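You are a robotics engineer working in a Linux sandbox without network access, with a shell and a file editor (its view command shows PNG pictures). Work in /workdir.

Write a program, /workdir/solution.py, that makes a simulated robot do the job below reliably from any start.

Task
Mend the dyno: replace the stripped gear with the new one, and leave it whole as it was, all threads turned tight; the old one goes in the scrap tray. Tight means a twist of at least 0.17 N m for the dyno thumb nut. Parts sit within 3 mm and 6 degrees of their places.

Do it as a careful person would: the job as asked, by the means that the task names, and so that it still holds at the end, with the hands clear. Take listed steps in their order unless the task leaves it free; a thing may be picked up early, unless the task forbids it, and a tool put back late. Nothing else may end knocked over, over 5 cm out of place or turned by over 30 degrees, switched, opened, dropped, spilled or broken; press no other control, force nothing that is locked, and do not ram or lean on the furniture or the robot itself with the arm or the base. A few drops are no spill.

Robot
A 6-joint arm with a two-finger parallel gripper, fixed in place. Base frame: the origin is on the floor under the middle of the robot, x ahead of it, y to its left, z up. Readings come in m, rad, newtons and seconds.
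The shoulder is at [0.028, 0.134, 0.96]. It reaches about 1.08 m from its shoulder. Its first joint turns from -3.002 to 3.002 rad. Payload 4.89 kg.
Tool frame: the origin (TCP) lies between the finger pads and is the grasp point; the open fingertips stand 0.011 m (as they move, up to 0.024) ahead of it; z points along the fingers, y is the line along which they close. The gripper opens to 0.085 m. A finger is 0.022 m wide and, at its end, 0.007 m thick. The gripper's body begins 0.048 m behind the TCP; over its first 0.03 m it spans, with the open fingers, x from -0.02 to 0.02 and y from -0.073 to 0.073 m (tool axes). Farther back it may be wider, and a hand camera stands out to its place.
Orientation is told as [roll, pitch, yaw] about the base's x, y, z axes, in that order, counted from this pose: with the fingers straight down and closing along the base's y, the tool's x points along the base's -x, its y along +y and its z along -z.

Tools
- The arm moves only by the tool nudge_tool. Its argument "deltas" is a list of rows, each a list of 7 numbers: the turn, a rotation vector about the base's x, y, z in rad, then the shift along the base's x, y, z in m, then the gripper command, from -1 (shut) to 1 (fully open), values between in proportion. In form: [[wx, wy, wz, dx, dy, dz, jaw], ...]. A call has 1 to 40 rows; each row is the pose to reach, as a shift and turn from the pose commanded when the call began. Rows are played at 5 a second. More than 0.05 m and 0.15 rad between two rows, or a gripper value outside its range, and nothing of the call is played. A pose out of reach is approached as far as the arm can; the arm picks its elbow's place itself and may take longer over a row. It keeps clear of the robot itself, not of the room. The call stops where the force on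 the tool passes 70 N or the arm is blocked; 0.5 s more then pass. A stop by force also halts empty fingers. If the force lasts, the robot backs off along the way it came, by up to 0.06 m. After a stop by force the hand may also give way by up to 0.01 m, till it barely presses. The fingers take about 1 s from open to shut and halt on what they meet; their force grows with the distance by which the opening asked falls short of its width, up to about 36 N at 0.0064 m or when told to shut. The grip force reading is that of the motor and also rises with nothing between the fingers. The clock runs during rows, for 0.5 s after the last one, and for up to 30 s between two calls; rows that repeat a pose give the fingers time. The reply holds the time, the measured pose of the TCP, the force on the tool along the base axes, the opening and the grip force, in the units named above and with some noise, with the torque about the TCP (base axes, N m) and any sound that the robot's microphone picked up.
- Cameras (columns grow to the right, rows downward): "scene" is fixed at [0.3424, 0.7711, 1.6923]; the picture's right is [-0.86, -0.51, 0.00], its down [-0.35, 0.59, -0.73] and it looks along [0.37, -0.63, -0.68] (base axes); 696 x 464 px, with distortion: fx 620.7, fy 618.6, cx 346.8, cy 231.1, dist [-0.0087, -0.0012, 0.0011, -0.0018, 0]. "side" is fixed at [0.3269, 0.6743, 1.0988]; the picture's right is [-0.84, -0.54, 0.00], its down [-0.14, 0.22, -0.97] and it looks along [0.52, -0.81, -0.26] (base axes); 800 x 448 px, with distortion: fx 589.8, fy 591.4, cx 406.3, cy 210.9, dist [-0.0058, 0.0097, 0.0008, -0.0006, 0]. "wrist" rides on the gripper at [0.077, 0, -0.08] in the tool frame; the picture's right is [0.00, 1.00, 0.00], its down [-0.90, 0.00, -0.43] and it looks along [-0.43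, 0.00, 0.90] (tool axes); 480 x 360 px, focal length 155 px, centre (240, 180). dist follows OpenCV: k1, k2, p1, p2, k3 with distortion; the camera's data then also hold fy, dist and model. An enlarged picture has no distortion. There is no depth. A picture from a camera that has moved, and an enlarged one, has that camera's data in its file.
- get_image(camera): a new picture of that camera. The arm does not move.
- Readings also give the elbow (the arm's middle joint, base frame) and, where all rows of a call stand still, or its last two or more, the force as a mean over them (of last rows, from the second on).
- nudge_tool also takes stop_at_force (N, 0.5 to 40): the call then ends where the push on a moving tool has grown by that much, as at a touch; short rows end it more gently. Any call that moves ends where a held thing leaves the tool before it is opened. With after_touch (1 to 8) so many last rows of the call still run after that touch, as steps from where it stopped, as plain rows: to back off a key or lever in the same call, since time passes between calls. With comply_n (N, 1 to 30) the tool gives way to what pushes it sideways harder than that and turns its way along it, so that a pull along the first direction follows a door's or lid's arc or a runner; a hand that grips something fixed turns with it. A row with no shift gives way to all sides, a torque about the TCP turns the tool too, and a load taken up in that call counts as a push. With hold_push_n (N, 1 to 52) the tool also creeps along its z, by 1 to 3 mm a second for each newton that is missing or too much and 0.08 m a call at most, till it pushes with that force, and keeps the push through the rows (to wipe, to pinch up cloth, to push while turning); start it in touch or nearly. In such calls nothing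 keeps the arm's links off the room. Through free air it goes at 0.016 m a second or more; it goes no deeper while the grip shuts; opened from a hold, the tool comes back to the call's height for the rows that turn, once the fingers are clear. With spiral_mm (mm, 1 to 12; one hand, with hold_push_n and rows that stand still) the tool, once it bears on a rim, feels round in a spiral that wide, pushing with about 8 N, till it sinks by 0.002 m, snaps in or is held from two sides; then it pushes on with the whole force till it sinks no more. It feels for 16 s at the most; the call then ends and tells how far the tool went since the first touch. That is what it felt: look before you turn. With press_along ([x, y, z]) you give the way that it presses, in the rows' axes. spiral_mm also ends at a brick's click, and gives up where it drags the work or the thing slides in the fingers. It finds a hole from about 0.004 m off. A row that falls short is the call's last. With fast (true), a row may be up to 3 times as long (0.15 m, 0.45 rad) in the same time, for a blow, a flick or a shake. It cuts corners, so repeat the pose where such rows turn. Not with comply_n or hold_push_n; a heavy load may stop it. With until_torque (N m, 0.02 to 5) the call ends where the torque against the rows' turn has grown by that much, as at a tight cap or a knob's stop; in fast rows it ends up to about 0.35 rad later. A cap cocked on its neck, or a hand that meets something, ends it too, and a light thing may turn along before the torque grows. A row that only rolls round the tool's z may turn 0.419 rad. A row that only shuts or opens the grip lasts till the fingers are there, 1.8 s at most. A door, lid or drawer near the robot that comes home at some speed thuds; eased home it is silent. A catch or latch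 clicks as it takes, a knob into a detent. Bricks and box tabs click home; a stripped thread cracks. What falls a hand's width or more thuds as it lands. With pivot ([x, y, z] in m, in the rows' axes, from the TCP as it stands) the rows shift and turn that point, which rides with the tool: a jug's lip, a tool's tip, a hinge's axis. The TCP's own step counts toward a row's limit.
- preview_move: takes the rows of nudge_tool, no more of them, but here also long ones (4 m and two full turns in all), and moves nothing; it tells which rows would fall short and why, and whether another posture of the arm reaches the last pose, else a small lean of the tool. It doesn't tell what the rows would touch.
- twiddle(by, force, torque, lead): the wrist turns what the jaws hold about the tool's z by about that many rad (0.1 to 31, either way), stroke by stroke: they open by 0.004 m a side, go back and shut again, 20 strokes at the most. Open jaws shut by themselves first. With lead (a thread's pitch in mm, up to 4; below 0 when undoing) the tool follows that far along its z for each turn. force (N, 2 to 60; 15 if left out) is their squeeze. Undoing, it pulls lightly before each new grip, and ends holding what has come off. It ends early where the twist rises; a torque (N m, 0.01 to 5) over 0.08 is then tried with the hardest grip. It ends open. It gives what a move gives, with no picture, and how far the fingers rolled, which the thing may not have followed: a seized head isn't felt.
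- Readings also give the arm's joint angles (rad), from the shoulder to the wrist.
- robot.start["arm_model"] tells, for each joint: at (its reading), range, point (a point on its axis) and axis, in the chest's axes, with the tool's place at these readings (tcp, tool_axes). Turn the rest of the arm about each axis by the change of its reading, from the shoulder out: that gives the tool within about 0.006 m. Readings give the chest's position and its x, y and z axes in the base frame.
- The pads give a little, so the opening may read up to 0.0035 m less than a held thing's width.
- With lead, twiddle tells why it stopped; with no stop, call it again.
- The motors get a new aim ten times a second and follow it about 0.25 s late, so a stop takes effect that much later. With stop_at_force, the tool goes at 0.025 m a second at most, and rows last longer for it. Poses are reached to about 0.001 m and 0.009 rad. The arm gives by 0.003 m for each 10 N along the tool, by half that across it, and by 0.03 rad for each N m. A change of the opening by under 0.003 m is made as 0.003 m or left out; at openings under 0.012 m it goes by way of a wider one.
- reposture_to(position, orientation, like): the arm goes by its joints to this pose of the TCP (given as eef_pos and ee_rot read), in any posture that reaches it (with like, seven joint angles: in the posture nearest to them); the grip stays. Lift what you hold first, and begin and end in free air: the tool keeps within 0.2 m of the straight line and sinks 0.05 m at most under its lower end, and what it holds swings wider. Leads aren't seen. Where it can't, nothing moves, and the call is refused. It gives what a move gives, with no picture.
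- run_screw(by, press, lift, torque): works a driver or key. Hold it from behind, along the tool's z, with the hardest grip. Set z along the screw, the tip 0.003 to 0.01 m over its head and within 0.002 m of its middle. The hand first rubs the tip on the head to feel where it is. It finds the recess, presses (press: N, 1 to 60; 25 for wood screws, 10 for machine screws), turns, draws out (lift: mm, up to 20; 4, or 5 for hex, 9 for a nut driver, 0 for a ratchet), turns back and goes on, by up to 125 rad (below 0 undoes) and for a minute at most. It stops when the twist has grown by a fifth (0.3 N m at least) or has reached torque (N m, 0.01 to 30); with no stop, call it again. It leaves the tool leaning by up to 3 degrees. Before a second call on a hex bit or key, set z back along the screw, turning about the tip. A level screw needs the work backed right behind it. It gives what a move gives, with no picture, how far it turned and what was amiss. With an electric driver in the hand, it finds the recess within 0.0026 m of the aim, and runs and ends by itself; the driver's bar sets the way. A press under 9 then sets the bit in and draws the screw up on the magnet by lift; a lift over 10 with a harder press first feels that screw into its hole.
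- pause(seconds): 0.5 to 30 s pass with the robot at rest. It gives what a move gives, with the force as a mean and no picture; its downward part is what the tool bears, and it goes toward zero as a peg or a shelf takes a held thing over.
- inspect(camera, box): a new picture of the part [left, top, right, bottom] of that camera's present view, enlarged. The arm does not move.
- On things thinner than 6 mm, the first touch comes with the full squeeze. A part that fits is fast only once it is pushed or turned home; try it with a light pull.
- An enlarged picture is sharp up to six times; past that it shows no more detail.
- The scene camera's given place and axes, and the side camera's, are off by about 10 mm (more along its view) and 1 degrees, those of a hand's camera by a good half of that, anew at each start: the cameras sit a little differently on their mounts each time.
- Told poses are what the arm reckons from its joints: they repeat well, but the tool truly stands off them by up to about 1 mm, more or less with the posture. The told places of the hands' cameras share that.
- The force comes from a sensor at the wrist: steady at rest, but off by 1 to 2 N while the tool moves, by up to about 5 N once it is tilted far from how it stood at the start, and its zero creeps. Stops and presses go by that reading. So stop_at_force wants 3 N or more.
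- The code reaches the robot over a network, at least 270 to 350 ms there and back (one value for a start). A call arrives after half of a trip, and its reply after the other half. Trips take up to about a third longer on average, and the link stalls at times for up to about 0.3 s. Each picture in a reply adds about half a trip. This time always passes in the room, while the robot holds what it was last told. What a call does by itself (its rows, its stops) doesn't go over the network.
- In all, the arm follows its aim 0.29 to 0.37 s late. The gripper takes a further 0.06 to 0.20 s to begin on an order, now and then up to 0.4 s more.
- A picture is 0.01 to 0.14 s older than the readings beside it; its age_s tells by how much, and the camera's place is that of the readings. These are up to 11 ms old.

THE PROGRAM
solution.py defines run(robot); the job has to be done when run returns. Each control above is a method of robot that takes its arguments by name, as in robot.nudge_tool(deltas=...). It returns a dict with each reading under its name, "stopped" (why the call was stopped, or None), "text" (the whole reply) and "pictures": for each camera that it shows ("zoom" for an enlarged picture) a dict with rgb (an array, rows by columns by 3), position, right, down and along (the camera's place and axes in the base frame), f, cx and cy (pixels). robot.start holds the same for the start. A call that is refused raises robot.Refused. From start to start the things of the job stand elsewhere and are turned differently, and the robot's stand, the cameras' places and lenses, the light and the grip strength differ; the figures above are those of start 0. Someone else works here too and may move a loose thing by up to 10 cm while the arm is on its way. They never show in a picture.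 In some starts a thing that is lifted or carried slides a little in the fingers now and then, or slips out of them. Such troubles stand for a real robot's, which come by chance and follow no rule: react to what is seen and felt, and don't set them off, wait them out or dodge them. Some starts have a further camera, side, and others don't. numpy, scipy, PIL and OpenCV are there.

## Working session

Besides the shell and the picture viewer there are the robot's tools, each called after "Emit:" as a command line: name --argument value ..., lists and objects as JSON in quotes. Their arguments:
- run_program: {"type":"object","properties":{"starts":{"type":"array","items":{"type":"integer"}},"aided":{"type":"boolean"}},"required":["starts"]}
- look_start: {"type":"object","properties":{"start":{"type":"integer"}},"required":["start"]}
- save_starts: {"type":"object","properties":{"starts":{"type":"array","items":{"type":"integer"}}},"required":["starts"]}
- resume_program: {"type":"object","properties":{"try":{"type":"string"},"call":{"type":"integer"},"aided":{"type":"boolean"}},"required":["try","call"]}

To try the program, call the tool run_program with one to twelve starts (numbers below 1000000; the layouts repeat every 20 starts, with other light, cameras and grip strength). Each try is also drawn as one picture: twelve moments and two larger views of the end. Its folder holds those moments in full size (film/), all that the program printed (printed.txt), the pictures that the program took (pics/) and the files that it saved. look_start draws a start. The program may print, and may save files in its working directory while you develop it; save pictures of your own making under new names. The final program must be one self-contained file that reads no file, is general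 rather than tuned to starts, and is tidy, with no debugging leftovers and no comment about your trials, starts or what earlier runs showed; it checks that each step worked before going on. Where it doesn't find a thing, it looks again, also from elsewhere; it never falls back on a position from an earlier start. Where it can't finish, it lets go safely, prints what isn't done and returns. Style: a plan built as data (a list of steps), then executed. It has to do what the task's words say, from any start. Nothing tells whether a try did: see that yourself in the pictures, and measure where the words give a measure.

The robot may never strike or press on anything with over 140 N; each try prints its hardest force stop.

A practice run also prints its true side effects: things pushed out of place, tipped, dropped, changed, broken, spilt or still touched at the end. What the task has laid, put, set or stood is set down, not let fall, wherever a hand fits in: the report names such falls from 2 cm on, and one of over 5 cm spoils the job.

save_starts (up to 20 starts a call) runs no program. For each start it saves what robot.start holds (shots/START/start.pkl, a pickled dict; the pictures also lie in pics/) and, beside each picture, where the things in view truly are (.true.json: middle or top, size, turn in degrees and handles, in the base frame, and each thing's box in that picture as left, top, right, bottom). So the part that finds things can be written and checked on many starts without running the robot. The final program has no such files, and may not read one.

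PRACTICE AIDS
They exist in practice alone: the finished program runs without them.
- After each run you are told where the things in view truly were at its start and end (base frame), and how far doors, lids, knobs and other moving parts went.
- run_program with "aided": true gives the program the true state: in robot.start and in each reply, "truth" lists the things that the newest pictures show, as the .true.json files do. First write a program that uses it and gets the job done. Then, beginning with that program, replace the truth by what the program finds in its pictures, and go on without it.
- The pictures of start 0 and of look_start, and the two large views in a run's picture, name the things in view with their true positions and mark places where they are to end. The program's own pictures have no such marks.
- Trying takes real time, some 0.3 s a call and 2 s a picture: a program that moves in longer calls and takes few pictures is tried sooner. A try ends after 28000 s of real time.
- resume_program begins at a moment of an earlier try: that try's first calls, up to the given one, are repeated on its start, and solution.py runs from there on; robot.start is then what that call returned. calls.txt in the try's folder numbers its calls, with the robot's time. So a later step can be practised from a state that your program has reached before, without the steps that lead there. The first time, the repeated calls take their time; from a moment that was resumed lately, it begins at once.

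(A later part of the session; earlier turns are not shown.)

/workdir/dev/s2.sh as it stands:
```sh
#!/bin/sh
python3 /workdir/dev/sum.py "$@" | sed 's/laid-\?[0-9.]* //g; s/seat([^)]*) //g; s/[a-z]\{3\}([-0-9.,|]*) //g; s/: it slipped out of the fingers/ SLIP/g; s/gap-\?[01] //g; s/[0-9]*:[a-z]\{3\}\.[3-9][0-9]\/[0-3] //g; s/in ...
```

```bash
cd /workdir; ls; cat dev/build.sh; dev/s2.sh 027 2>&1 | tail -80
```

```text
__pycache__
dev
pics
runs
shots
solution.py
start0
#!/bin/sh
# build.sh [final | "INJECT, MAXDROPS, SEED"]
cd /workdir/dev/src
cat a_head.py b_vision.py > ../vis.py
if [ "$1" = final ]; then cat a_head.py b_vision.py c_hand.py d_job.py e_plan.py | grep -v '^ *LOG(' > ../../solution.py
else cat a_head.py b_vision.py c_hand.py d_job.py e_plan.py z_debug.py > ../../solution.py
  [ -n "$1" ] && sed -i "s/^INJECT, MAXDROPS, SEED = .*/INJECT, MAXDROPS, SEED = $1/" ../../solution.py; fi
python3 -m py_compile ../../solution.py
027_start32 INJ[take off the flywheel SLIP] 118:bra.00/45 T(305mm,28) 127:bra.02/77 T(67mm,28) 137:bra.35/29 T(2mm,28) RIGHT-0.147 0.000 0.791 INJ[scrap SLIP] 200:bro.29/13 T(3mm,11) scr-1. 210:bro.21/14 T(3mm,11) RIGHT-0.095 0.000 -1.054 last.23 scr3.3 gap26 spiral INJ[fit the flywheel SLIP] gap19 spiral twist 0.300/6 twist 0.340/6 !![The dyno is mended.]
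027_start33 INJ[take off the second nut SLIP] scr2.5 gap26 spiral INJ[fit the bridge SLIP] RIGHTNone twist 0.300/6 twist 0.370/6 !![The dyno is mended.]
027_start34 INJ[take off the bridge SLIP] 106:blu.17/156 T(9mm,24) 115:blu0.0/153 T(296mm,24) 125:blu.01/163 T(31mm,24) 136:blu.60/23 T(3mm,24) RIGHT0.250 0.000 -0.996 INJ[take off the bridge SLIP] 159:blu.57/179 T(4mm,180) RIGHT-0.023 -0.698 -1.217 !![take off the bridge SLIP] 181:blu.53/180 T(5mm,180) RIGHT-0.006 0.873 -1.567 !![take off the flywheel SLIP] scr2.0 INJ[fit the new gear SLIP] INJ[fit the new gear SLIP] twist 0.310/6 twist 0.290/6 !![The dyno is mended.]
027_start35 35:whi.32/5 INJ[take off the bridge SLIP] T(5mm,0) RIGHTNone T(5mm,0) INJ[take off the flywheel SLIP] 156:bra.46/178 T(2mm,180) RIGHT0.052 -0.697 -1.322 179:bra.15/90 T(2mm,90) RIGHT0.000 -0.873 -1.269 202:bra.45/5 RIGHT0.004 0.000 -0.064 scr2.5 T(5mm,0) twist 0.290/6 INJ[put on the second nut SLIP] 422:red.27/179 T(1mm,180) RIGHT-0.008 0.873 -1.086 445:red.20/91 T(2mm,90) RIGHT-0.028 0.872 -1.067 twist 0.290/6 !![The dyno is mended.]
027_start36 INJ[take off the first nut SLIP] 70:red.28/165 T(3mm,165) RIGHT0.003 -0.873 0.050 93:red.28/90 T(1mm,90) RIGHT0.123 -0.869 0.455 INJ[take off the second nut SLIP] INJ[take off the bridge SLIP] T(5mm,0) INJ[take off the flywheel SLIP] 236:bra.43/73 T(2mm,73) RIGHT0.232 0.000 -0.407 scr1.7 T(5mm,0) twist 0.310/6 twist 0.350/6 !![The dyno is mended.]
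027_start37 INJ[take off the second nut SLIP] 94:red.28/166 T(3mm,164) RIGHT0.027 -0.872 -0.095 117:red.23/89 T(1mm,90) RIGHT-0.117 -0.869 -0.359 scr2.3 INJ[fit the flywheel SLIP] !![fit the flywheel SLIP] !![put on the first nut SLIP] INJ[put on the first nut SLIP] twist 0.280/6 twist 0.300/6 !![The dyno is mended.]
027_start38 INJ[take off the first nut SLIP] 70:red.29/179 T(1mm,180) RIGHT-0.004 0.873 -1.433 93:red.21/89 T(2mm,90) RIGHT-0.000 0.873 -1.322 INJ[take off the second nut SLIP] !![take off the second nut: the fingers missed it] scr2.3 gap27 spiral INJ[fit the flywheel SLIP] 306:bra.13/90 T(2mm,90) RIGHT0.088 -0.871 -0.055 gap23 spiral twist 0.310/6 INJ[put on the second nut SLIP] 457:red.30/179 T(1mm,180) RIGHT0.032 0.872 -0.796 480:red.24/90 T(2mm,90) RIGHT-0.000 0.873 -0.804 twist 0.330/6 !![The dyno is mended.]
027_start39 35:whi.32/5 INJ[take off the flywheel SLIP] 118:bra.01/134 T(231mm,0) RIGHT0.005 0.000 0.002 scr2.2 INJ[put on the first nut SLIP] twist 0.310/6 twist 0.300/6 !![The dyno is mended.]
```

```bash
cd /workdir; dev/build.sh final; wc solution.py; sed -n 1,420p solution.py
```

```text
 1251  7169 60488 solution.py
"""Replace the stripped gear of the motor dyno.

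The hand camera finds the dyno and is calibrated on its two thumb nuts. The dyno is then
taken apart onto free spots of the mat, the old gear is laid in the scrap tray, and the dyno
is built up again with the new gear. Every part is looked for afresh before it is picked up,
and one that lies badly after a slip is first put right.

Poses are 4 x 4 matrices in the base frame. The hand's frame has z up, y along the closing
line and x pointing away from its camera. A part's frame lies in the middle of its underside;
the x of the bridge and of the dyno runs along the bridge's arrow. Units: m, rad, N.
"""
from dataclasses import dataclass

import cv2
import numpy as np
from scipy.optimize import least_squares
from scipy.spatial.transform import Rotation

QUARTER = np.pi / 2
UP = np.array([0.0, 0.0, 1.0])

BENCH_HEIGHT = 0.74     # first guess only: the height is then seen and felt
OVERVIEW = 0.33         # hand heights over the table: clear of the instruction card,
TRAVEL = 0.135          # and clear of the dyno
CRUISE = 0.037          # a carried part passes this high over the mat, clear of all loose things,
LANE = 0.09             # and this far in front of the dyno
FINGERTIP = 0.0238      # shut fingertips ahead of the grasp point
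FULL_OPENING = 0.085
SLACK = 0.016           # the fingers come to a part this much wider than it is
CAMERA = (-0.077, 0, 0.08)

STUD = 0.065            # studs from the dyno's middle
STUD_TOP = 0.0845       # heights over the table
PIN_TOP = 0.0695
PLATE_TOP = 0.042
PITCH = 0.001
THREAD_TURNS = 6
TIGHT = 0.17            # N m
ATTEMPTS = 6


class Trouble(Exception):
    """A step did not work out; it may be tried again."""


# ---------------------------------------------------------------- geometry

def pose(position, yaw=0.0):
    matrix = np.eye(4)
    matrix[:3, :3] = Rotation.from_rotvec(UP * yaw).as_matrix()
    matrix[:3, 3] = position
    return matrix


def turned(axis, angle):
    matrix = np.eye(4)
    matrix[:3, :3] = Rotation.from_rotvec(np.array(axis) / (np.linalg.norm(axis) + 1e-12) * angle).as_matrix()
    return matrix


def place(matrix):
    return matrix[:3, 3].copy()


def heading(matrix):
    return np.arctan2(matrix[1, 0], matrix[0, 0])


def lean(matrix):
    return np.arccos(np.clip(matrix[2, 2], -1, 1))


def apply(matrix, points):
    return np.asarray(points) @ matrix[:3, :3].T + matrix[:3, 3]


def shifted(matrix, shift):
    return pose(shift) @ matrix


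def at_height(matrix, height):
    return shifted(matrix, UP * (height - matrix[2, 3]))


def bringing(matrix, point, goal):
    """The pose, shifted so that the given point of its frame lies at the goal."""
    return shifted(matrix, goal - apply(matrix, point))


def standing(matrix, points, floor):
    """The pose, raised or lowered so that the lowest of these points of its frame is on the floor."""
    return shifted(matrix, UP * (floor - apply(matrix, points)[:, 2].min()))


def above(matrix, points, floor):
    """The pose, raised if any of these points of its frame lies under the floor."""
    return max(matrix, standing(matrix, points, floor), key=lambda way: way[2, 3])


def upright(matrix):
    return pose(place(matrix), heading(matrix))


def difference(start, end):
    """The turn (a rotation vector) and the shift from one pose to another."""
    return Rotation.from_matrix(end[:3, :3] @ start[:3, :3].T).as_rotvec(), place(end) - place(start)


def moved(matrix, turn, shift):
    result = shifted(matrix, shift)
    result[:3, :3] = Rotation.from_rotvec(turn).as_matrix() @ matrix[:3, :3]
    return result


def wrap(angle):
    return (angle + np.pi) % (2 * np.pi) - np.pi


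def apart(a, b):
    """Level distance between two points."""
    return np.hypot(a[0] - b[0], a[1] - b[1])


def level_grid(centre, half, step):
    ticks = np.arange(-round(half / step), round(half / step) + 1) * step
    x, y = np.meshgrid(ticks, ticks, indexing="ij")
    return np.stack([x, y, 0 * x], -1) + centre


# ---------------------------------------------------------------- the parts
# An edge sample is a point, its tangent, the normal of the face that it shows on, and a mark for teeth.

TOP, SIDE, BOTTOM = 1, 0, -1


def circle(radius, height, count, face=TOP, x=0.0, teeth=False):
    """Samples of a round edge, or of the flanks of a ring of teeth."""
    a = np.linspace(0, 2 * np.pi, count, endpoint=False)
    outward = np.stack([np.cos(a), np.sin(a), 0 * a], -1)
    normal = outward if face == SIDE else np.tile(UP * face, (count, 1))
    tangent = np.cross(UP, outward)
    return np.hstack([outward * radius + [x, 0, height], np.cross(normal, tangent) if teeth else tangent,
                      normal, np.full((count, 1), teeth)])


def line(start, end, height, count, normal=UP):
    start, end = np.array([*start, height]), np.array([*end, height])
    tangent = (end - start) / np.linalg.norm(end - start)
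    return np.hstack([np.linspace(start, end, count + 2)[1:-1], np.tile([*tangent, *normal, 0], (count, 1))])


@dataclass(frozen=True, eq=False)
class Shape:
    colour: str
    gloss: float        # how readily glare hides that colour
    radius: float       # half its width
    reach: float        # half the length of its straight middle piece; 0 if it is round
    height: float
    waist: float        # the height of its widest part
    width: float        # between the fingers in the working grip,
    grip: float         # and the grasp point's height in that grip
    sure: float         # the score from which it counts as found,
    faint: float        # and as seen where it is expected
    edges: np.ndarray

    @property
    def points(self):
        return self.edges[:, :3]

    @property
    def middle(self):
        return UP * self.height / 2


NUT_EDGES = np.vstack([
    circle(0.0044, 0.013, 48), circle(0.00315, 0.013, 24), circle(0.0122, 0.013, 32),
    circle(0.00315, 0, 24, BOTTOM), circle(0.008, 0, 48, BOTTOM), circle(0.0122, 0.003, 32, BOTTOM),
    circle(0.0122, 0.013, 24, SIDE), circle(0.0122, 0.003, 24, SIDE), circle(0.0122, 0.008, 47, SIDE, teeth=True)])
GEAR_EDGES = np.vstack([
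    circle(0.00225, 0.019, 40), circle(0.00635, 0.019, 32),
    circle(0.0233, 0.006, 53, teeth=True), circle(0.0244, 0.006, 59, teeth=True),
    circle(0.00225, 0, 40, BOTTOM), circle(0.0233, 0, 53, BOTTOM, teeth=True), circle(0.0244, 0, 59, BOTTOM, teeth=True),
    circle(0.00635, 0.019, 16, SIDE), circle(0.0245, 0.003, 59, SIDE, teeth=True)])
FLYWHEEL_EDGES = np.vstack([
    circle(0.0022, 0.019, 32), circle(0.0232, 0.019, 72),
    circle(0.0022, 0, 32, BOTTOM), circle(0.0232, 0.007, 72, BOTTOM), circle(0.0098, 0, 47, BOTTOM, teeth=True),
    circle(0.0232, 0.019, 48, SIDE), circle(0.0232, 0.007, 48, SIDE)])
BRIDGE_EDGES = np.vstack(
    [line((-0.077, y * 0.012), (0.077, y * 0.012), height, count, normal)
     for y in (-1, 1) for height, face in ((0.008, TOP), (0, BOTTOM))
     for count, normal in ((28, UP * face), (14, (0, y, 0)))]
    + [line((x, -0.012), (x, 0.012), height, 5, UP * face)
       for x in (-0.077, 0.077) for height, face in ((0.008, TOP), (0, BOTTOM))]
    + [circle(radius, height, 18, face, x)
       for x, radius in ((-STUD, 0.0033), (-0.02, 0.0022), (0.014, 0.0022), (STUD, 0.0033))
       for height, face in ((0.008, TOP), (0, BOTTOM))]
    + [line(a, b, 0.008, 18) for a, b in (((0.025, -0.008), (0.047, 0)), ((0.025, 0.008), (0.047, 0)),
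                                          ((0.025, -0.008), (0.025, 0.008)))])

NUT = Shape("red", 0.3, 0.0125, 0, 0.013, 0.008, 0.0253, 0.0255, 0.15, 0.3, NUT_EDGES)
NEW_GEAR = Shape("white", 1, 0.025, 0, 0.019, 0.003, 0.0138, 0.0328, 0.2, 0.17, GEAR_EDGES)
OLD_GEAR = Shape("brown", 0, 0.025, 0, 0.019, 0.003, 0.0135, 0.0328, 0.14, 0.11, GEAR_EDGES)
FLYWHEEL = Shape("brass", 0.6, 0.0235, 0, 0.019, 0.013, 0.0472, 0.0317, 0.06, 0.3, FLYWHEEL_EDGES)
BRIDGE = Shape("blue", 0.8, 0.012, 0.066, 0.008, 0.004, 0.024, 0.0248, 0.35, 0.42, BRIDGE_EDGES)

DYNO_POSTS = np.vstack([circle(0.005, STUD_TOP, 12, x=x) for x in (-STUD, STUD)]
                       + [circle(0.002, PIN_TOP, 6, x=x) for x in (-0.02, 0.014)]
                       + [circle(0.008, 0.051, 16, x=0.045)])[:, :3]
TRAY_SIZE = np.array([0.12, 0.1, 0.028])
TRAY_FLOOR = 0.004
TRAY_RIM = np.vstack([np.linspace(a, b, 50) for a in ((1, 1, 2), (-1, -1, 2))
                      for b in ((1, -1, 2), (-1, 1, 2))]) * TRAY_SIZE / 2


@dataclass(frozen=True, eq=False)
class Part:
    name: str
    shape: Shape
    seat: tuple         # its place on the dyno: along the arrow, and over the table
    tip: float          # the height of the pins or studs that it goes over
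    crosswise: bool     # on the dyno the fingers close across the bridge's line
    aside: tuple        # where it is best laid down: along the arrow, and toward the robot


FIRST_NUT = Part("nut at the arrow's tip", NUT, (STUD, 0.071), STUD_TOP, False, (0.13, 0.14))
SECOND_NUT = Part("nut at the arrow's tail", NUT, (-STUD, 0.071), STUD_TOP, False, (-0.13, 0.14))
BEARING_BRIDGE = Part("bridge", BRIDGE, (0.0, 0.063), STUD_TOP, True, (0.0, 0.14))
BRASS_FLYWHEEL = Part("flywheel", FLYWHEEL, (-0.02, 0.043), PIN_TOP, True, (0.17, 0.02))
STRIPPED_GEAR = Part("stripped gear", OLD_GEAR, (0.014, 0.043), PIN_TOP, False, (-0.1, 0.1))
SPARE_GEAR = Part("new gear", NEW_GEAR, (0.014, 0.043), PIN_TOP, False, (0.1, 0.1))


# ---------------------------------------------------------------- seeing

class View:
    """A picture with its camera; mount is a correction (shift, turn) in the camera's axes."""

    def __init__(self, picture, mount=np.zeros(6), offset=0.0):
        self.rgb = picture["rgb"].astype(np.float32)
        u, _, vt = np.linalg.svd(np.array([picture[k] for k in ("right", "down", "along")], float))
        self.told_axes = u @ vt
        self.told_position = np.array(picture["position"], float) + offset
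        self.focal = picture["f"]
        self.centre = np.array([picture["cx"], picture["cy"]]) - 0.5
        self.correct(mount)
        self.fields, self.likenesses = {}, {}

    def correct(self, mount):
        self.position = self.told_position + self.told_axes.T @ mount[:3]
        self.axes = Rotation.from_rotvec(mount[3:]).as_matrix() @ self.told_axes

    def project(self, points):
        local = (points - self.position) @ self.axes.T
        return self.centre + self.focal * local[..., :2] / np.maximum(local[..., 2:], 1e-3)

    def sample(self, points, image=None):
        """The picture's values at a 2-D array of points; zero outside the picture."""
        pixels = np.clip(self.project(points), -1e4, 1e4).astype(np.float32)
        return cv2.remap(self.rgb if image is None else image, pixels, None, cv2.INTER_LINEAR)

    def slide(self, point, height):
        """The point at that height on the same line of sight."""
        sight = point - self.position
        return self.position + sight * (height - self.position[2]) / sight[2]

    def edge_field(self, blur):
        """Per pixel the doubled direction of the colour gradient, of length 0 to 1."""
        if blur not in self.fields:
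            smooth = cv2.GaussianBlur(np.sqrt(self.rgb + 10), (0, 0), blur)
            gy, gx = np.gradient(smooth * blur, axis=(0, 1))
            field = np.stack([(gx * gx - gy * gy).sum(-1), 2 * (gx * gy).sum(-1)], -1)
            strength = np.sqrt(np.linalg.norm(field, axis=-1, keepdims=True)) + 1e-6
            self.fields[blur] = (field / (strength * (strength + 0.6))).astype(np.float32)
        return self.fields[blur]

    def likeness(self, shape):
        """Per pixel how far it has the shape's colour, or the glare that may hide it."""
        if shape not in self.likenesses:
            alike = np.maximum(tint(self.rgb, shape.colour), shape.gloss * tint(self.rgb, "glare"))
            self.likenesses[shape] = cv2.GaussianBlur(alike.astype(np.float32), (0, 0), 0.7)
        return self.likenesses[shape]


def tint(rgb, colour):
    """How far each pixel has the colour, from 0 to 1."""
    def rise(value, low, high):
        return np.clip((value - low) / (high - low), 0, 1)

    r, g, b = rgb[..., 0], rgb[..., 1], rgb[..., 2]
    reddish, bluish = (r - g) / (r + g + 20), (b - g) / (b + g + 20)
    if colour == "red":
        return rise(reddish, 0.14, 0.28) * rise(bluish, -0.25, -0.17)
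    if colour == "blue":
        return rise(bluish, 0.06, 0.16) * rise(b - r, 35, 65)
    if colour == "brass":
        return rise(-bluish, 0.18, 0.28) * rise(reddish, -0.08, -0.02) * rise(-reddish, -0.3, -0.22)
    if colour == "brown":
        return rise(reddish, 0.0, 0.05) * rise(-reddish, -0.3, -0.22) * rise(-g, -125, -100)
    if colour == "white":
        return rise(-abs(reddish), -0.19, -0.13) * rise(bluish, -0.13, -0.08) * rise(r, 85, 115)
    if colour == "glare":
        return rise(rgb.min(-1), 150, 190)
    return rise(-reddish, 0.09, 0.17) * rise(-bluish, -0.05, -0.01) * rise(g, 30, 50)


def disc(radius, step):
    size = 2 * int(round(radius / step)) + 1
    return cv2.getStructuringElement(cv2.MORPH_ELLIPSE, (size, size))


def bare_mat(view, grid):
    """Where the level grid shows the green mat; its printed lines count as mat."""
    step = apart(grid[1, 0], grid[0, 0])
    green = (tint(view.sample(grid), "green") > 0.5).astype(np.uint8)
    return cv2.morphologyEx(green, cv2.MORPH_CLOSE, disc(0.004, step)) > 0


def likely_places(view, shape, centre, half):
    """Poses at the centre's height where the shape's colour fills its outline and ends there, best first."""
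    step = max(half / 220, shape.radius / 16)
    grid = level_grid(centre + shape.middle, half, step)
    alike = view.sample(grid, view.likeness(shape))
    unlike = (1 - alike + bare_mat(view, grid)).astype(np.float32) / 2
    x, y, _ = np.moveaxis(level_grid(np.zeros(3), shape.radius + shape.reach + 0.02, step), -1, 0)
    yaws = np.arange(0, np.pi, step * 2 / (shape.radius + shape.reach)) if shape.reach else [0.0]
    merits = []
    for yaw in yaws:
        along, across = x * np.cos(yaw) + y * np.sin(yaw), y * np.cos(yaw) - x * np.sin(yaw)
        outside = np.hypot(np.maximum(abs(along) - shape.reach, 0), across) - shape.radius
        inside, border = outside < 0, (outside > 0.003) & (outside < 0.014)
        merits.append(cv2.filter2D(alike, -1, inside / inside.sum()) * cv2.filter2D(unlike, -1, border / border.sum()))
    merit, best = np.max(merits, 0), np.argmax(merits, 0)
    peaks = np.argwhere((merit > 0.2) & (merit == cv2.dilate(merit, disc(shape.radius + shape.reach / 2, step))))
    return [pose([*grid[i, j, :2], centre[2]], yaws[best[i, j]]) for i, j in sorted(peaks, key=lambda at: -merit[tuple(at)])]


def trays(view, centre, half):
    """Red patches of the scrap tray's size, as poses at the centre's height."""
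    step = 0.002
    grid = level_grid(centre + UP * TRAY_SIZE[2] * 0.8, half, step)
    red = cv2.morphologyEx((tint(view.sample(grid), "red") > 0.5).astype(np.uint8), cv2.MORPH_OPEN, disc(0.004, step))
    found = []
    for outline in cv2.findContours(red.T.copy(), cv2.RETR_EXTERNAL, cv2.CHAIN_APPROX_SIMPLE)[0]:
        middle, sides, angle = cv2.minAreaRect(outline)
        if np.allclose(np.sort(sides)[::-1] * step, TRAY_SIZE[:2], atol=0.025):
            yaw = np.radians(angle) + QUARTER * (sides[0] < sides[1])
            found.append(pose([*(grid[0, 0, :2] + np.array(middle) * step), centre[2]], yaw))
    return found


def fit_edges(views, shape, guess, spans, trials=20000, finest=0.1, by_colour=False):
    """Match the shape's edges to the pictures; returns the best pose and its score.

    spans bound the search: level shifts along and across the guess's heading, the rise along
    the first view's line of sight, then turns about the shape's own x, y and z. The search
    starts with so many trials and narrows down to steps of the finest share of a pixel.
    """
    points, tangents, normals = shape.points - shape.middle, shape.edges[:, 3:6], shape.edges[:, 6:9]
    teeth = shape.edges[:, 9] > 0
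    body = 0.8 * points[np.linalg.norm(points, axis=1) > 0.9 * shape.radius][::7]
    middle = apply(guess, shape.middle)
    sight = views[0].position - middle
    directions = np.stack([*upright(guess)[:3, :2].T, sight / sight[2]])
    pixel = np.linalg.norm(sight) / views[0].focal
    size = shape.radius + shape.reach
    rise = min(np.linalg.norm(sight) / size / 2, 3 if len(views) > 1 else 9)
    units = np.array([1, 1, rise, 1.5 / shape.radius, 1.5 / size, 1 / size])

    def scores(changes, blur):
        turns = (guess[:3, :3] @ Rotation.from_rotvec(changes[:, 3:]).as_matrix()).transpose(0, 2, 1)
        middles = (middle + changes[:, :3] @ directions)[:, None]
        mean = len(changes) // 2
        total = weight = colour = 0
        for view in views:
            toward = view.position - middles[mean, 0]
            facing = np.clip(normals @ turns[mean] @ toward / np.linalg.norm(toward) / 0.35 - 0.15, 0, 1)
            shown = facing > 0
            world = points[shown] @ turns + middles
            along = view.project(world[mean] + 1e-4 * tangents[shown] @ turns[mean]) - view.project(world[mean])
            angle = 2 * np.arctan2(along[:, 1], along[:, 0])
            field = view.sample(world, view.edge_field(blur))
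            match = -field[..., 0] * np.cos(angle) - field[..., 1] * np.sin(angle)
            total += np.where(teeth[shown] & by_colour, abs(match), match) @ facing[shown]
            weight += facing.sum()
            colour += view.sample(body @ turns + middles, view.likeness(shape)).mean(-1) if by_colour else 1
        return (total / weight * colour / len(views) - 0.12 * by_colour) * np.sqrt(weight / len(views) / 150)

    spans, step, best = np.array(spans, float), 2 * pixel, np.zeros(6)
    while np.prod(2 * np.ceil(spans / units / step) + 1) > trials:
        step *= 1.1
    counts = np.ceil(spans / units / step)
    while True:
        ticks = [np.arange(-n, n + 1) * step * unit for n, unit in zip(counts, units)]
        changes = best + np.stack(np.meshgrid(*ticks, indexing="ij"), -1).reshape(-1, 6)
        found = scores(changes, max(1.2, round(0.5 * step / pixel)))
        best = changes[found.argmax()]
        if step < finest * pixel:
            result = guess @ turned(best[3:], np.linalg.norm(best[3:]))
            return bringing(result, shape.middle, middle + best[:3] @ directions), found.max()
        step, counts = step * 0.7, (spans > 0) * (2 if np.count_nonzero(spans) < 5 else 1)


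def find_pose(views, shape, rough):
    """The shape's pose and score, any way up, near the first view's line of sight to the rough pose on the table.

    A part that lies flat on the table gets a pose without any lean and at the table's very height.
    """
    table = rough[2, 3]
    if shape.reach:
        ways = [rough @ turned(UP, end) @ turned((1, 0, 0), roll * QUARTER) for roll in range(4) for end in (0, np.pi)]
        spans, flat_spans = (0.012, 0.004, 0.012, 0.1, 0.06, 0.04), (0.012, 0.004, 0, 0, 0, 0.05)
    else:
        ways = [turned(UP, 2 * np.pi * i / count) @ turned((1, 0, 0), tip * QUARTER / 2)
                for tip, count in enumerate((1, 6, 10, 6, 1)) for i in range(count)]
        spans, flat_spans = (0.006, 0.006, 0.012, 0.25, 0.25, 0), (0.009, 0.009, 0, 0, 0, 0)
    middles = [views[0].slide(apply(rough, shape.middle), table + height) for height in (0.01, 0.032, 0.054, 0.076)]
    fits = [fit_edges(views, shape, bringing(way, shape.middle, middle), spans, 2300, 4, True)
            for way in ways for middle in middles]
    fits = [fit_edges(views, shape, seen, np.array(spans) / 3, 2300, 0.4, True)
            for seen, _ in sorted(fits, key=lambda fit: -fit[1])[:16]]
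```

```bash
cd /workdir; sed -n 420,850p solution.py
```

```text
            for seen, _ in sorted(fits, key=lambda fit: -fit[1])[:16]]
    fits = [(seen, 0.92 * score) for seen, score in fits if apply(seen, shape.points)[:, 2].min() > table - 0.004]
    fits += [fit_edges(views, shape, rough @ turned(UP, end), flat_spans, by_colour=True)
             for end in ((0, np.pi) if shape.reach else (0,))]
    return max(fits, key=lambda fit: fit[1])


def nut_pairs(view, centre, half):
    """Likely dynos, best first: two red nuts with blue between them and the mat around."""
    step = 0.002
    grid = level_grid(centre, half, step)
    rgb = view.sample(grid)
    red, blue, mat = tint(rgb, "red"), tint(rgb, "blue"), tint(rgb, "green")
    inner, outer = disc(0.011, step).astype(np.float32), disc(0.03, step).astype(np.float32)
    spots = cv2.filter2D(red, -1, inner / inner.sum()) - cv2.filter2D(red, -1, outer / outer.sum())
    peaks = np.argwhere((spots > 0.15) & (spots == cv2.dilate(spots, disc(0.02, step))))
    pairs = []
    for i, a in enumerate(peaks):
        for b in peaks[:i]:
            misfit = abs(np.linalg.norm(a - b) * step / (2 * STUD) - 1)
            if misfit < 0.25:
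                between = np.linspace(a, b, 20)[4:-4].astype(int)
                ring = (a + b) / 2 + circle(0.13, 0, 40)[:, :2] / step
                ring = np.clip(ring, 0, len(grid) - 1).astype(int)
                merit = (min(spots[tuple(a)], spots[tuple(b)]) * (1 - 2 * misfit)
                         * (0.3 + blue[tuple(between.T)].mean()) * mat[tuple(ring.T)].mean())
                pairs.append((merit, grid[tuple(a)], grid[tuple(b)]))
    return sorted((pair for pair in pairs if pair[0] > 0.03), key=lambda pair: -pair[0])


def nut_top(view, near):
    """The middle of the nut's brass insert at the height of the given point, and its score."""
    step = 0.0005
    grid = level_grid(near, 0.032, step)
    radius = np.linalg.norm(level_grid(np.zeros(3), 0.011, step), axis=-1)
    knob, insert = (radius > 0.0053) & (radius < 0.0105), radius < 0.004
    match = cv2.filter2D(tint(view.sample(grid), "red"), -1,
                         (knob / knob.sum() - insert / insert.sum()).astype(np.float32))
    rough = grid[np.unravel_index(match.argmax(), match.shape)]
    fitted, _ = fit_edges([view], NUT, pose(rough - UP * NUT.height), (0.001, 0.001, 0, 0, 0, 0))
    return apply(fitted, UP * NUT.height), match.max()


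def calibrate(views, dyno):
    """Fit the dyno's pose and the hand camera's mount to views of the two nuts."""
    def nuts(x):
        top = FIRST_NUT.seat[1] + NUT.height
        return apply(pose([x[0], x[1], dyno[2, 3]], x[2]), [[STUD, 0, top], [-STUD, 0, top]])

    def misfits(x):
        errors = []
        for view, index, pixel in sightings:
            view.correct(x[3:])
            nut = nuts(x)[index]
            errors.extend((view.project(nut) - pixel) / view.focal * np.linalg.norm(nut - view.position))
        return np.r_[errors, x[3:6] * 0.02, x[6:] * 0.01] * 1000

    x = np.r_[dyno[:2, 3], heading(dyno), np.zeros(6)]
    for _ in range(2):
        sightings = []
        for view in views:
            view.correct(x[3:])
            for index, nut in enumerate(nuts(x)):
                top, match = nut_top(view, nut)
                if match > 0.35:
                    sightings.append((view, index, view.project(top)))
        if len(sightings) < 1.5 * len(views):
            raise Trouble("the nuts are not seen clearly")
        fit = least_squares(misfits, x, loss="soft_l1", f_scale=0.3)
        x = fit.x
    if np.median(abs(fit.fun)) > 0.35:
        raise Trouble("the views of the dyno do not agree")
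    for view in views:
        view.correct(x[3:])
    return pose([x[0], x[1], dyno[2, 3]], x[2]), x[3:]


def arrow_first(views, frame, top):
    """The bridge's frame, turned round if its white arrow points the other way."""
    arrow = level_grid([0.031, 0, top], 0.003, 0.001)
    return max((frame, frame @ turned(UP, np.pi)), key=lambda way: sum(view.sample(apply(way, arrow))[..., 0].mean() for view in views))


# ---------------------------------------------------------------- moving

class Hand:
    """The arm and its gripper, moved to absolute poses."""

    def __init__(self, robot):
        self.robot = robot
        self.read(robot.start)
        self.aim = self.actual          # the pose last commanded
        self.arrivals = 1               # free arrivals that this aim has been averaged over
        self.opening = FULL_OPENING
        self.mount = np.zeros(6)
        self.offsets = []               # between the camera's told place and the hand's
        camera = View(robot.start["pictures"]["wrist"])
        self.camera = camera, self.actual

    def read(self, reply):
        self.reply = reply
        self.actual = pose(reply["eef_pos"])
        self.actual[:3, :3] = Rotation.from_euler("xyz", reply["ee_rot"]).as_matrix()
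        return reply["stopped"]

    def adopt(self, reply):
        """Take over the pose in which one of the robot's own routines ended."""
        stop = self.read(reply)
        self.aim, self.arrivals = self.actual, 0
        return stop

    def row(self, turn=(0, 0, 0), shift=(0, 0, 0)):
        return [float(v) for v in (*turn, *shift, 2 * self.opening / FULL_OPENING - 1)]

    def move(self, *targets, step=0.028, **limits):
        """Go straight from target to target, as far as the arm reaches; returns why it was stopped, or None."""
        path, start = [], self.aim
        for target in targets:
            turn, shift = difference(start, target)
            count = int(np.ceil(max(np.linalg.norm(shift) / step, np.linalg.norm(turn) / 0.135, 1)))
            if np.linalg.norm(shift) > 1e-4 or np.linalg.norm(turn) > 1e-3 or target is targets[-1]:
                path += [moved(start, turn * part, shift * part) for part in (*np.arange(1, count + 1) / count, 1)]
                start = target
        for first in range(0, len(path), 40):
            rows = [self.row(*difference(self.aim, point)) for point in path[first:first + 40]]
            stop = self.read(self.robot.nudge_tool(deltas=rows, **limits))
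            short = "out of reach" in self.reply["text"]
            if stop and "row's line" in stop:
                part = (place(self.actual) - place(self.aim)) @ shift / max(shift @ shift, 1e-12)
                self.aim = moved(self.aim, turn * np.clip(part, 0, 1), shift * part)
            elif stop or short:
                self.adopt(self.reply)
            if stop and "left the tool" in stop:
                raise Trouble("it slipped out of the fingers")
            if stop or short:
                return stop
            self.aim = path[:first + 40][-1]
        if np.linalg.norm(shift) > 0.02 and not limits:
            self.arrivals = min(self.arrivals + 1, 4)
            self.aim = moved(self.aim, *(part / self.arrivals for part in difference(self.aim, self.actual)))
        return None

    def go(self, *targets, **options):
        if self.move(*targets, **options):
            raise Trouble("the hand met something on its way")

    def reaches(self, *targets):
        rows = [self.row(*difference(self.aim, target)) for target in targets]
        return "fall short" not in self.robot.preview_move(deltas=rows)["text"]

    def travel(self, target, level):
        """Go to the target without moving sideways below the given level."""
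        self.go(at_height(self.aim, max(level, self.aim[2, 3])), at_height(target, max(level, target[2, 3])), target)

    def feel_down(self, lowest, force=4):
        """Sink slowly until something is met; tells whether it was."""
        return bool(self.move(at_height(self.aim, lowest), step=0.001, stop_at_force=force))

    def spiral(self, push=8, width=4):
        return self.adopt(self.robot.nudge_tool(deltas=[self.row()] * 3, hold_push_n=push, spiral_mm=width))

    def twiddle(self, **arguments):
        stop = self.adopt(self.robot.twiddle(**arguments))
        self.opening = 0.0 if self.reply["finger_force"] > 5 else self.width
        return stop or ""

    def fingers(self, opening):
        self.opening = opening
        if self.read(self.robot.nudge_tool(deltas=[self.row()] * 3)):
            self.adopt(self.reply)

    @property
    def height(self):
        return self.actual[2, 3]

    @property
    def width(self):
        return self.reply["gripper_width"]

    def view(self, picture):
        self.offsets.append(apply(self.actual, CAMERA) - picture["position"])
        return View(picture, self.mount, np.mean(self.offsets, 0))

    def glance(self):
        return self.view(self.robot.get_image(camera="wrist")["pictures"]["wrist"])

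    def look(self, frame, half_x, half_y, height):
        """An enlarged picture of the box that stands on the frame's origin."""
        camera, first_pose = self.camera
        corners = [[x, y, z] for x in (-half_x, half_x) for y in (-half_y, half_y) for z in (0, height)]
        pixels = camera.project(apply(first_pose @ np.linalg.inv(self.actual) @ frame, corners))
        size = np.array(camera.rgb.shape[1::-1])
        half = size / 2 * np.clip(((np.ptp(pixels, axis=0) + 12) / size).max(), 1 / 6, 1)
        middle = np.clip((pixels.min(0) + pixels.max(0)) / 2, half, size - half)
        box = [int(round(v)) for v in (*(middle - half), *(middle + half))]
        return self.view(self.robot.inspect(camera="wrist", box=box)["pictures"]["zoom"])


def fingertip(opening):
    """How far the fingertips stand ahead of the grasp point."""
    return np.interp(opening, (0.025, 0.035, 0.047, 0.06, FULL_OPENING), (FINGERTIP, 0.023, 0.0213, 0.0188, 0.011))


def hand_outline(width):
    """Points on the hand, in its own frame, as it comes to a thing of that width and shuts on it."""
    half, tip = (width + SLACK) / 2, fingertip(width)
    layers = np.array([(0.011, half, -tip), (0.011, half + 0.007, -tip), (0.011, half + 0.008, 0.018 - tip),
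                       (0.011, half + 0.012, 0.031 - tip), (0.018, half + 0.028, 0.045 - tip),
                       (0.02, 0.06 + 0.3 * half, 0.048), (0.04, 0.06 + 0.3 * half, 0.078)])
    layers = np.vstack([np.linspace(a, b, 5) for a, b in zip(layers, layers[1:])])
    fingers = [layers * (x, y, 1) for x in np.linspace(-1, 1, 7) for y in (-1, 1)]
    camera = [np.linspace((-0.04, y, 0.07), (-0.07, y, 0.06), 6) for y in np.linspace(-0.025, 0.025, 7)]
    camera += [np.linspace((-0.07, y, 0.06), (-0.1, y, 0.075), 6) for y in np.linspace(-0.025, 0.025, 7)]
    body = [layers[layers[:, 2] > 0.02] * (x, y, 1) for x in (-1, 1) for y in np.linspace(-1, 1, 15)]
    wrist = [circle(radius, 0.085, 36)[:, :3] for radius in (0.04, 0.05)]
    wrist += [circle(0.06, height, 36)[:, :3] for height in np.arange(0.085, 0.3, 0.012)]
    return np.vstack(fingers + body + camera + wrist)
# ---------------------------------------------------------------- the job

# Hand poses about the dyno: away from the robot, along the dyno, over the table, yaw.
MEASURING_POSES = [(-0.01, 0, 0.15, 0), (-0.02, 0.04, 0.19, QUARTER / 2), (0, 0.06, 0.17, QUARTER),
                   (-0.04, 0, 0.22, 0), (-0.02, -0.04, 0.19, -QUARTER / 2), (0, -0.06, 0.17, -QUARTER)]
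LOOKOUTS = [(-0.04, 0, 0.26, 0), (-0.04, 0.2, 0.26, 0), (-0.04, -0.2, 0.26, 0),
            (0.02, 0.1, OVERVIEW, 0), (0.02, -0.1, OVERVIEW, 0)]
YAWS = np.radians(np.arange(-90, 91, 15))
LEANS = np.radians([50, 40, 20])
MAP_STEP = 0.002
MAP_HALF = 0.46
MAP = level_grid(np.zeros(3), MAP_HALF, MAP_STEP)


def is_overturned(shape, frame):
    """Whether it is a long part on its back, which no single grip turns upright."""
    return shape.reach > 0 and lean(frame) > 1.5 * QUARTER


class Job:
    def __init__(self, robot):
        self.robot = robot
        self.hand = Hand(robot)
        self.dyno = None        # its frame, on the table
        self.bench = None       # the same, turned so that x points away from the robot
        self.tray = None
        self.bare = None        # where the latest survey showed free mat
        self.mounted = {FIRST_NUT, SECOND_NUT, BEARING_BRIDGE, BRASS_FLYWHEEL, STRIPPED_GEAR}
        self.screwed = {FIRST_NUT, SECOND_NUT}
        self.loose = {}         # part: where it was last seen
        self.carried = None     # the part in the fingers,
        self.hold = None        # its pose in the hand's frame,
        self.width = None       # and its width there

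    # ---- places

    @property
    def table(self):
        return self.dyno[2, 3]

    def set_dyno(self, frame):
        self.dyno = frame
        self.bench = max((frame @ turned(UP, turn) for turn in (QUARTER, -QUARTER)),
                         key=lambda way: way[:2, 0] @ way[:2, 3])

    def on_bench(self, x, y, z, yaw=0.0):
        return self.bench @ pose([x, y, z], yaw)

    def local(self, points):
        return apply(np.linalg.inv(self.bench), points)

    def yaw(self, frame):
        return wrap(heading(frame) - heading(self.bench))

    def seat(self, part):
        """The part's pose on the dyno; a nut that is not screwed down rests on the thread's start."""
        unscrewed = part.shape is NUT and part not in self.screwed
        return self.dyno @ pose([part.seat[0], 0, part.seat[1] + unscrewed * THREAD_TURNS * PITCH])

    def others(self, part):
        """Where all the other parts are."""
        places = {**self.loose, **{other: self.seat(other) for other in self.mounted}}
        return {other: there for other, there in places.items() if other is not part}

    def working_pose(self, part):
        """The hand's pose when it holds the part on its seat."""
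        return pose(place(self.seat(part)) + UP * part.shape.grip, heading(self.bench) + QUARTER * part.crosswise)

    def travel(self, target):
        self.hand.travel(target, self.table + TRAVEL)

    def rise(self):
        if self.hand.aim[2, 3] < self.table + TRAVEL - 0.002:
            self.hand.go(at_height(self.hand.aim, self.table + TRAVEL))

    # ---- room on the table

    def cells(self, points):
        return tuple(np.clip(np.round((self.local(points)[:, :2] + MAP_HALF) / MAP_STEP), 0, len(MAP) - 1).astype(int).T)

    def relief(self, part):
        """A map of the heights of the dyno, the card behind it, the tray and the other parts, with a margin."""
        x, y, _ = np.moveaxis(MAP, -1, 0)
        card = np.clip((x - 0.072) / 0.32, 0, 0.3) * (abs(y) < 0.3)
        things = [apply(there, other.shape.points) for other, there in self.others(part).items()]
        things.append(apply(self.dyno, DYNO_POSTS))
        if self.tray is not None:
            things.append(apply(self.tray, TRAY_RIM))
            card *= np.linalg.norm(MAP - self.local(place(self.tray)), axis=-1) > 0.085     # not where the tray stands
        heights = np.max([card, 0.009 * ((abs(x) < 0.045) & (abs(y) < 0.094)),
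                          PLATE_TOP * ((abs(x) < 0.035) & (abs(y) < 0.076))], 0)
        points = np.vstack(things)
        np.maximum.at(heights, self.cells(points), points[:, 2] - self.table)
        return cv2.dilate(heights, disc(0.004, MAP_STEP))

    def with_room(self, part, grips):
        """The first of the grips (hand pose, width) that is in reach and clear of all else, or None."""
        relief = self.relief(part)
        for target, width in grips:
            points = apply(target, hand_outline(width))
            if ((points[:, 2] - self.table > relief[self.cells(points)]).all()
                    and self.hand.reaches(at_height(target, self.table + TRAVEL), target)):
                return target, width
        return None

    def survey(self, lookout):
        self.hand.opening = FULL_OPENING
        self.travel(self.on_bench(*lookout))
        return bare_mat(self.hand.glance(), apply(self.bench, MAP))

    def free_spot(self, part):
        """A bare place with room for the part and the hand, near its usual one and if possible off the lane."""
        shape = part.shape
        x, y, _ = np.moveaxis(MAP, -1, 0)
        clear_of_dyno = (x <= 0) & (np.hypot(x, np.maximum(abs(y) - 0.077, 0)) > 0.1)
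        usual = self.local(apply(self.dyno, [part.aside[0], 0, 0])) - [part.aside[1], 0, 0]
        cost = np.linalg.norm(MAP - usual, axis=-1) + 3 * np.maximum(shape.radius + 0.03 - abs(x + LANE), 0)
        if self.carried is None:
            self.bare = self.survey(LOOKOUTS[0])
        for lookout in LOOKOUTS[1:]:
            free = self.bare & (self.relief(self.carried) == 0)
            room = cv2.distanceTransform(np.pad(free, 1).astype(np.uint8), cv2.DIST_L2, 5)[1:-1, 1:-1]
            room = cv2.erode(room * MAP_STEP, np.ones((1, 2 * round(shape.reach / MAP_STEP) + 1), np.uint8))
            fit = clear_of_dyno & (room > shape.radius + 0.02)
            if fit.any():
                return pose(apply(self.bench, MAP[fit][cost[fit].argmin()]), heading(self.dyno))
            if self.carried is None:
                self.bare |= self.survey(lookout)
        raise Trouble("there is no free place on the mat")

    # ---- getting to know the dyno

    def find_dyno(self):
        hand = self.hand
        nut_height = FIRST_NUT.seat[1] + NUT.height
        level = BENCH_HEIGHT + OVERVIEW
        area = np.array([0.7, 0.1, BENCH_HEIGHT + nut_height])
        for vantage in (None, (0.5, 0.1), (0.6, 0.35), (0.6, -0.15)):
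            if vantage:
                hand.travel(pose([*vantage, level]), level)
            pictures = [self.robot.get_image(camera=name)["pictures"][name] for name in ("scene", "wrist")]
            pairs = [pair for picture in pictures for pair in nut_pairs(View(picture), area, 0.6)]
            for _, a, b in sorted(pairs, key=lambda pair: -pair[0])[:3]:
                middle = (a + b) / 2
                hand.travel(pose([middle[0] - 0.05, middle[1], level]), level)
                view = hand.look(pose(middle), 0.1, 0.14, 0)
                for _, a, b in nut_pairs(view, middle, 0.15)[:2]:
                    (a, first), (b, second) = nut_top(view, a), nut_top(view, b)
                    scale = 2 * STUD / max(apart(a, b), 1e-3)
                    if min(first, second) > 0.35 and abs(scale - 1) < 0.2:
                        middle = view.position + ((a + b) / 2 - view.position) * scale
                        self.set_dyno(pose(middle - UP * nut_height, np.arctan2(*(a - b)[1::-1])))
                        return
        raise Trouble("the dyno is not to be seen")

    def feel_table(self):
        hand = self.hand
        spot = self.free_spot(FIRST_NUT)
        hand.opening = 0.0
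        self.travel(pose(place(spot) + UP * (FINGERTIP + 0.018), heading(self.bench)))
        touched = hand.feel_down(self.table + FINGERTIP - 0.018)
        height = hand.height - FINGERTIP
        self.rise()
        if not touched or height > self.table + 0.014:
            raise Trouble("the table is not where it was seen")
        self.set_dyno(at_height(self.dyno, height))

    def measure_dyno(self):
        self.hand.opening = FULL_OPENING
        views = []
        for viewpoint in MEASURING_POSES:
            self.travel(self.on_bench(*viewpoint))
            views.append(self.hand.look(self.dyno, 0.095, 0.04, 0.075))
        frame, self.hand.mount = calibrate(views, self.dyno)
        self.set_dyno(arrow_first(views, frame, BEARING_BRIDGE.seat[1] + BRIDGE.height))

    # ---- finding things

    def close_up(self, shape, frame, margin):
        return self.hand.look(frame, shape.radius + shape.reach + margin, shape.radius + margin, shape.height)

    def is_seated(self, part):
        shape, seat = part.shape, self.seat(part)
        self.hand.opening = 0.06
        self.travel(pose([*seat[:2, 3], self.table + TRAVEL + 0.01], heading(self.bench)))
        seen, score = fit_edges([self.close_up(shape, seat, 0.008)], shape, seat,
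                                (0.003, 0.003, 0, 0, 0, 0.01 * bool(shape.reach)))
        return score > shape.faint and apart(place(seen), place(seat)) < 0.002

    def vantages(self, near):
        """Take the hand to one place for looking after the other, the first of them over the given pose."""
        self.hand.opening = FULL_OPENING
        lookouts = list(LOOKOUTS)
        if near is not None:
            x, y, _ = self.local(place(near))
            lookouts.insert(0, (min(x, 0), y, 0.18, 0))
        for lookout in lookouts:
            self.travel(self.on_bench(*lookout))
            yield np.array([*self.hand.aim[:2, 3], self.table])

    def sightings(self, part, view, centre):
        """Places on the table behind which the part may show in the view; the likeliest first."""
        shape = part.shape

        def is_news(rough):
            sight = apply(rough, shape.middle)
            x, y, _ = self.local(sight)
            middles = [apply(there, other.shape.middle) for other, there in self.others(part).items()]
            return (x < 0.1 or abs(y) > 0.2) and all(apart(view.slide(sight, at[2]), at) > 0.012 for at in middles)

        yield from list(filter(is_news, likely_places(view, shape, centre, 0.42)))[:2]
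        if part in self.loose and apart(centre, place(self.dyno)) < 0.1:
            on_plate = at_height(self.dyno, self.table + PLATE_TOP)
            view = self.hand.look(on_plate, 0.09, 0.05, shape.height)
```

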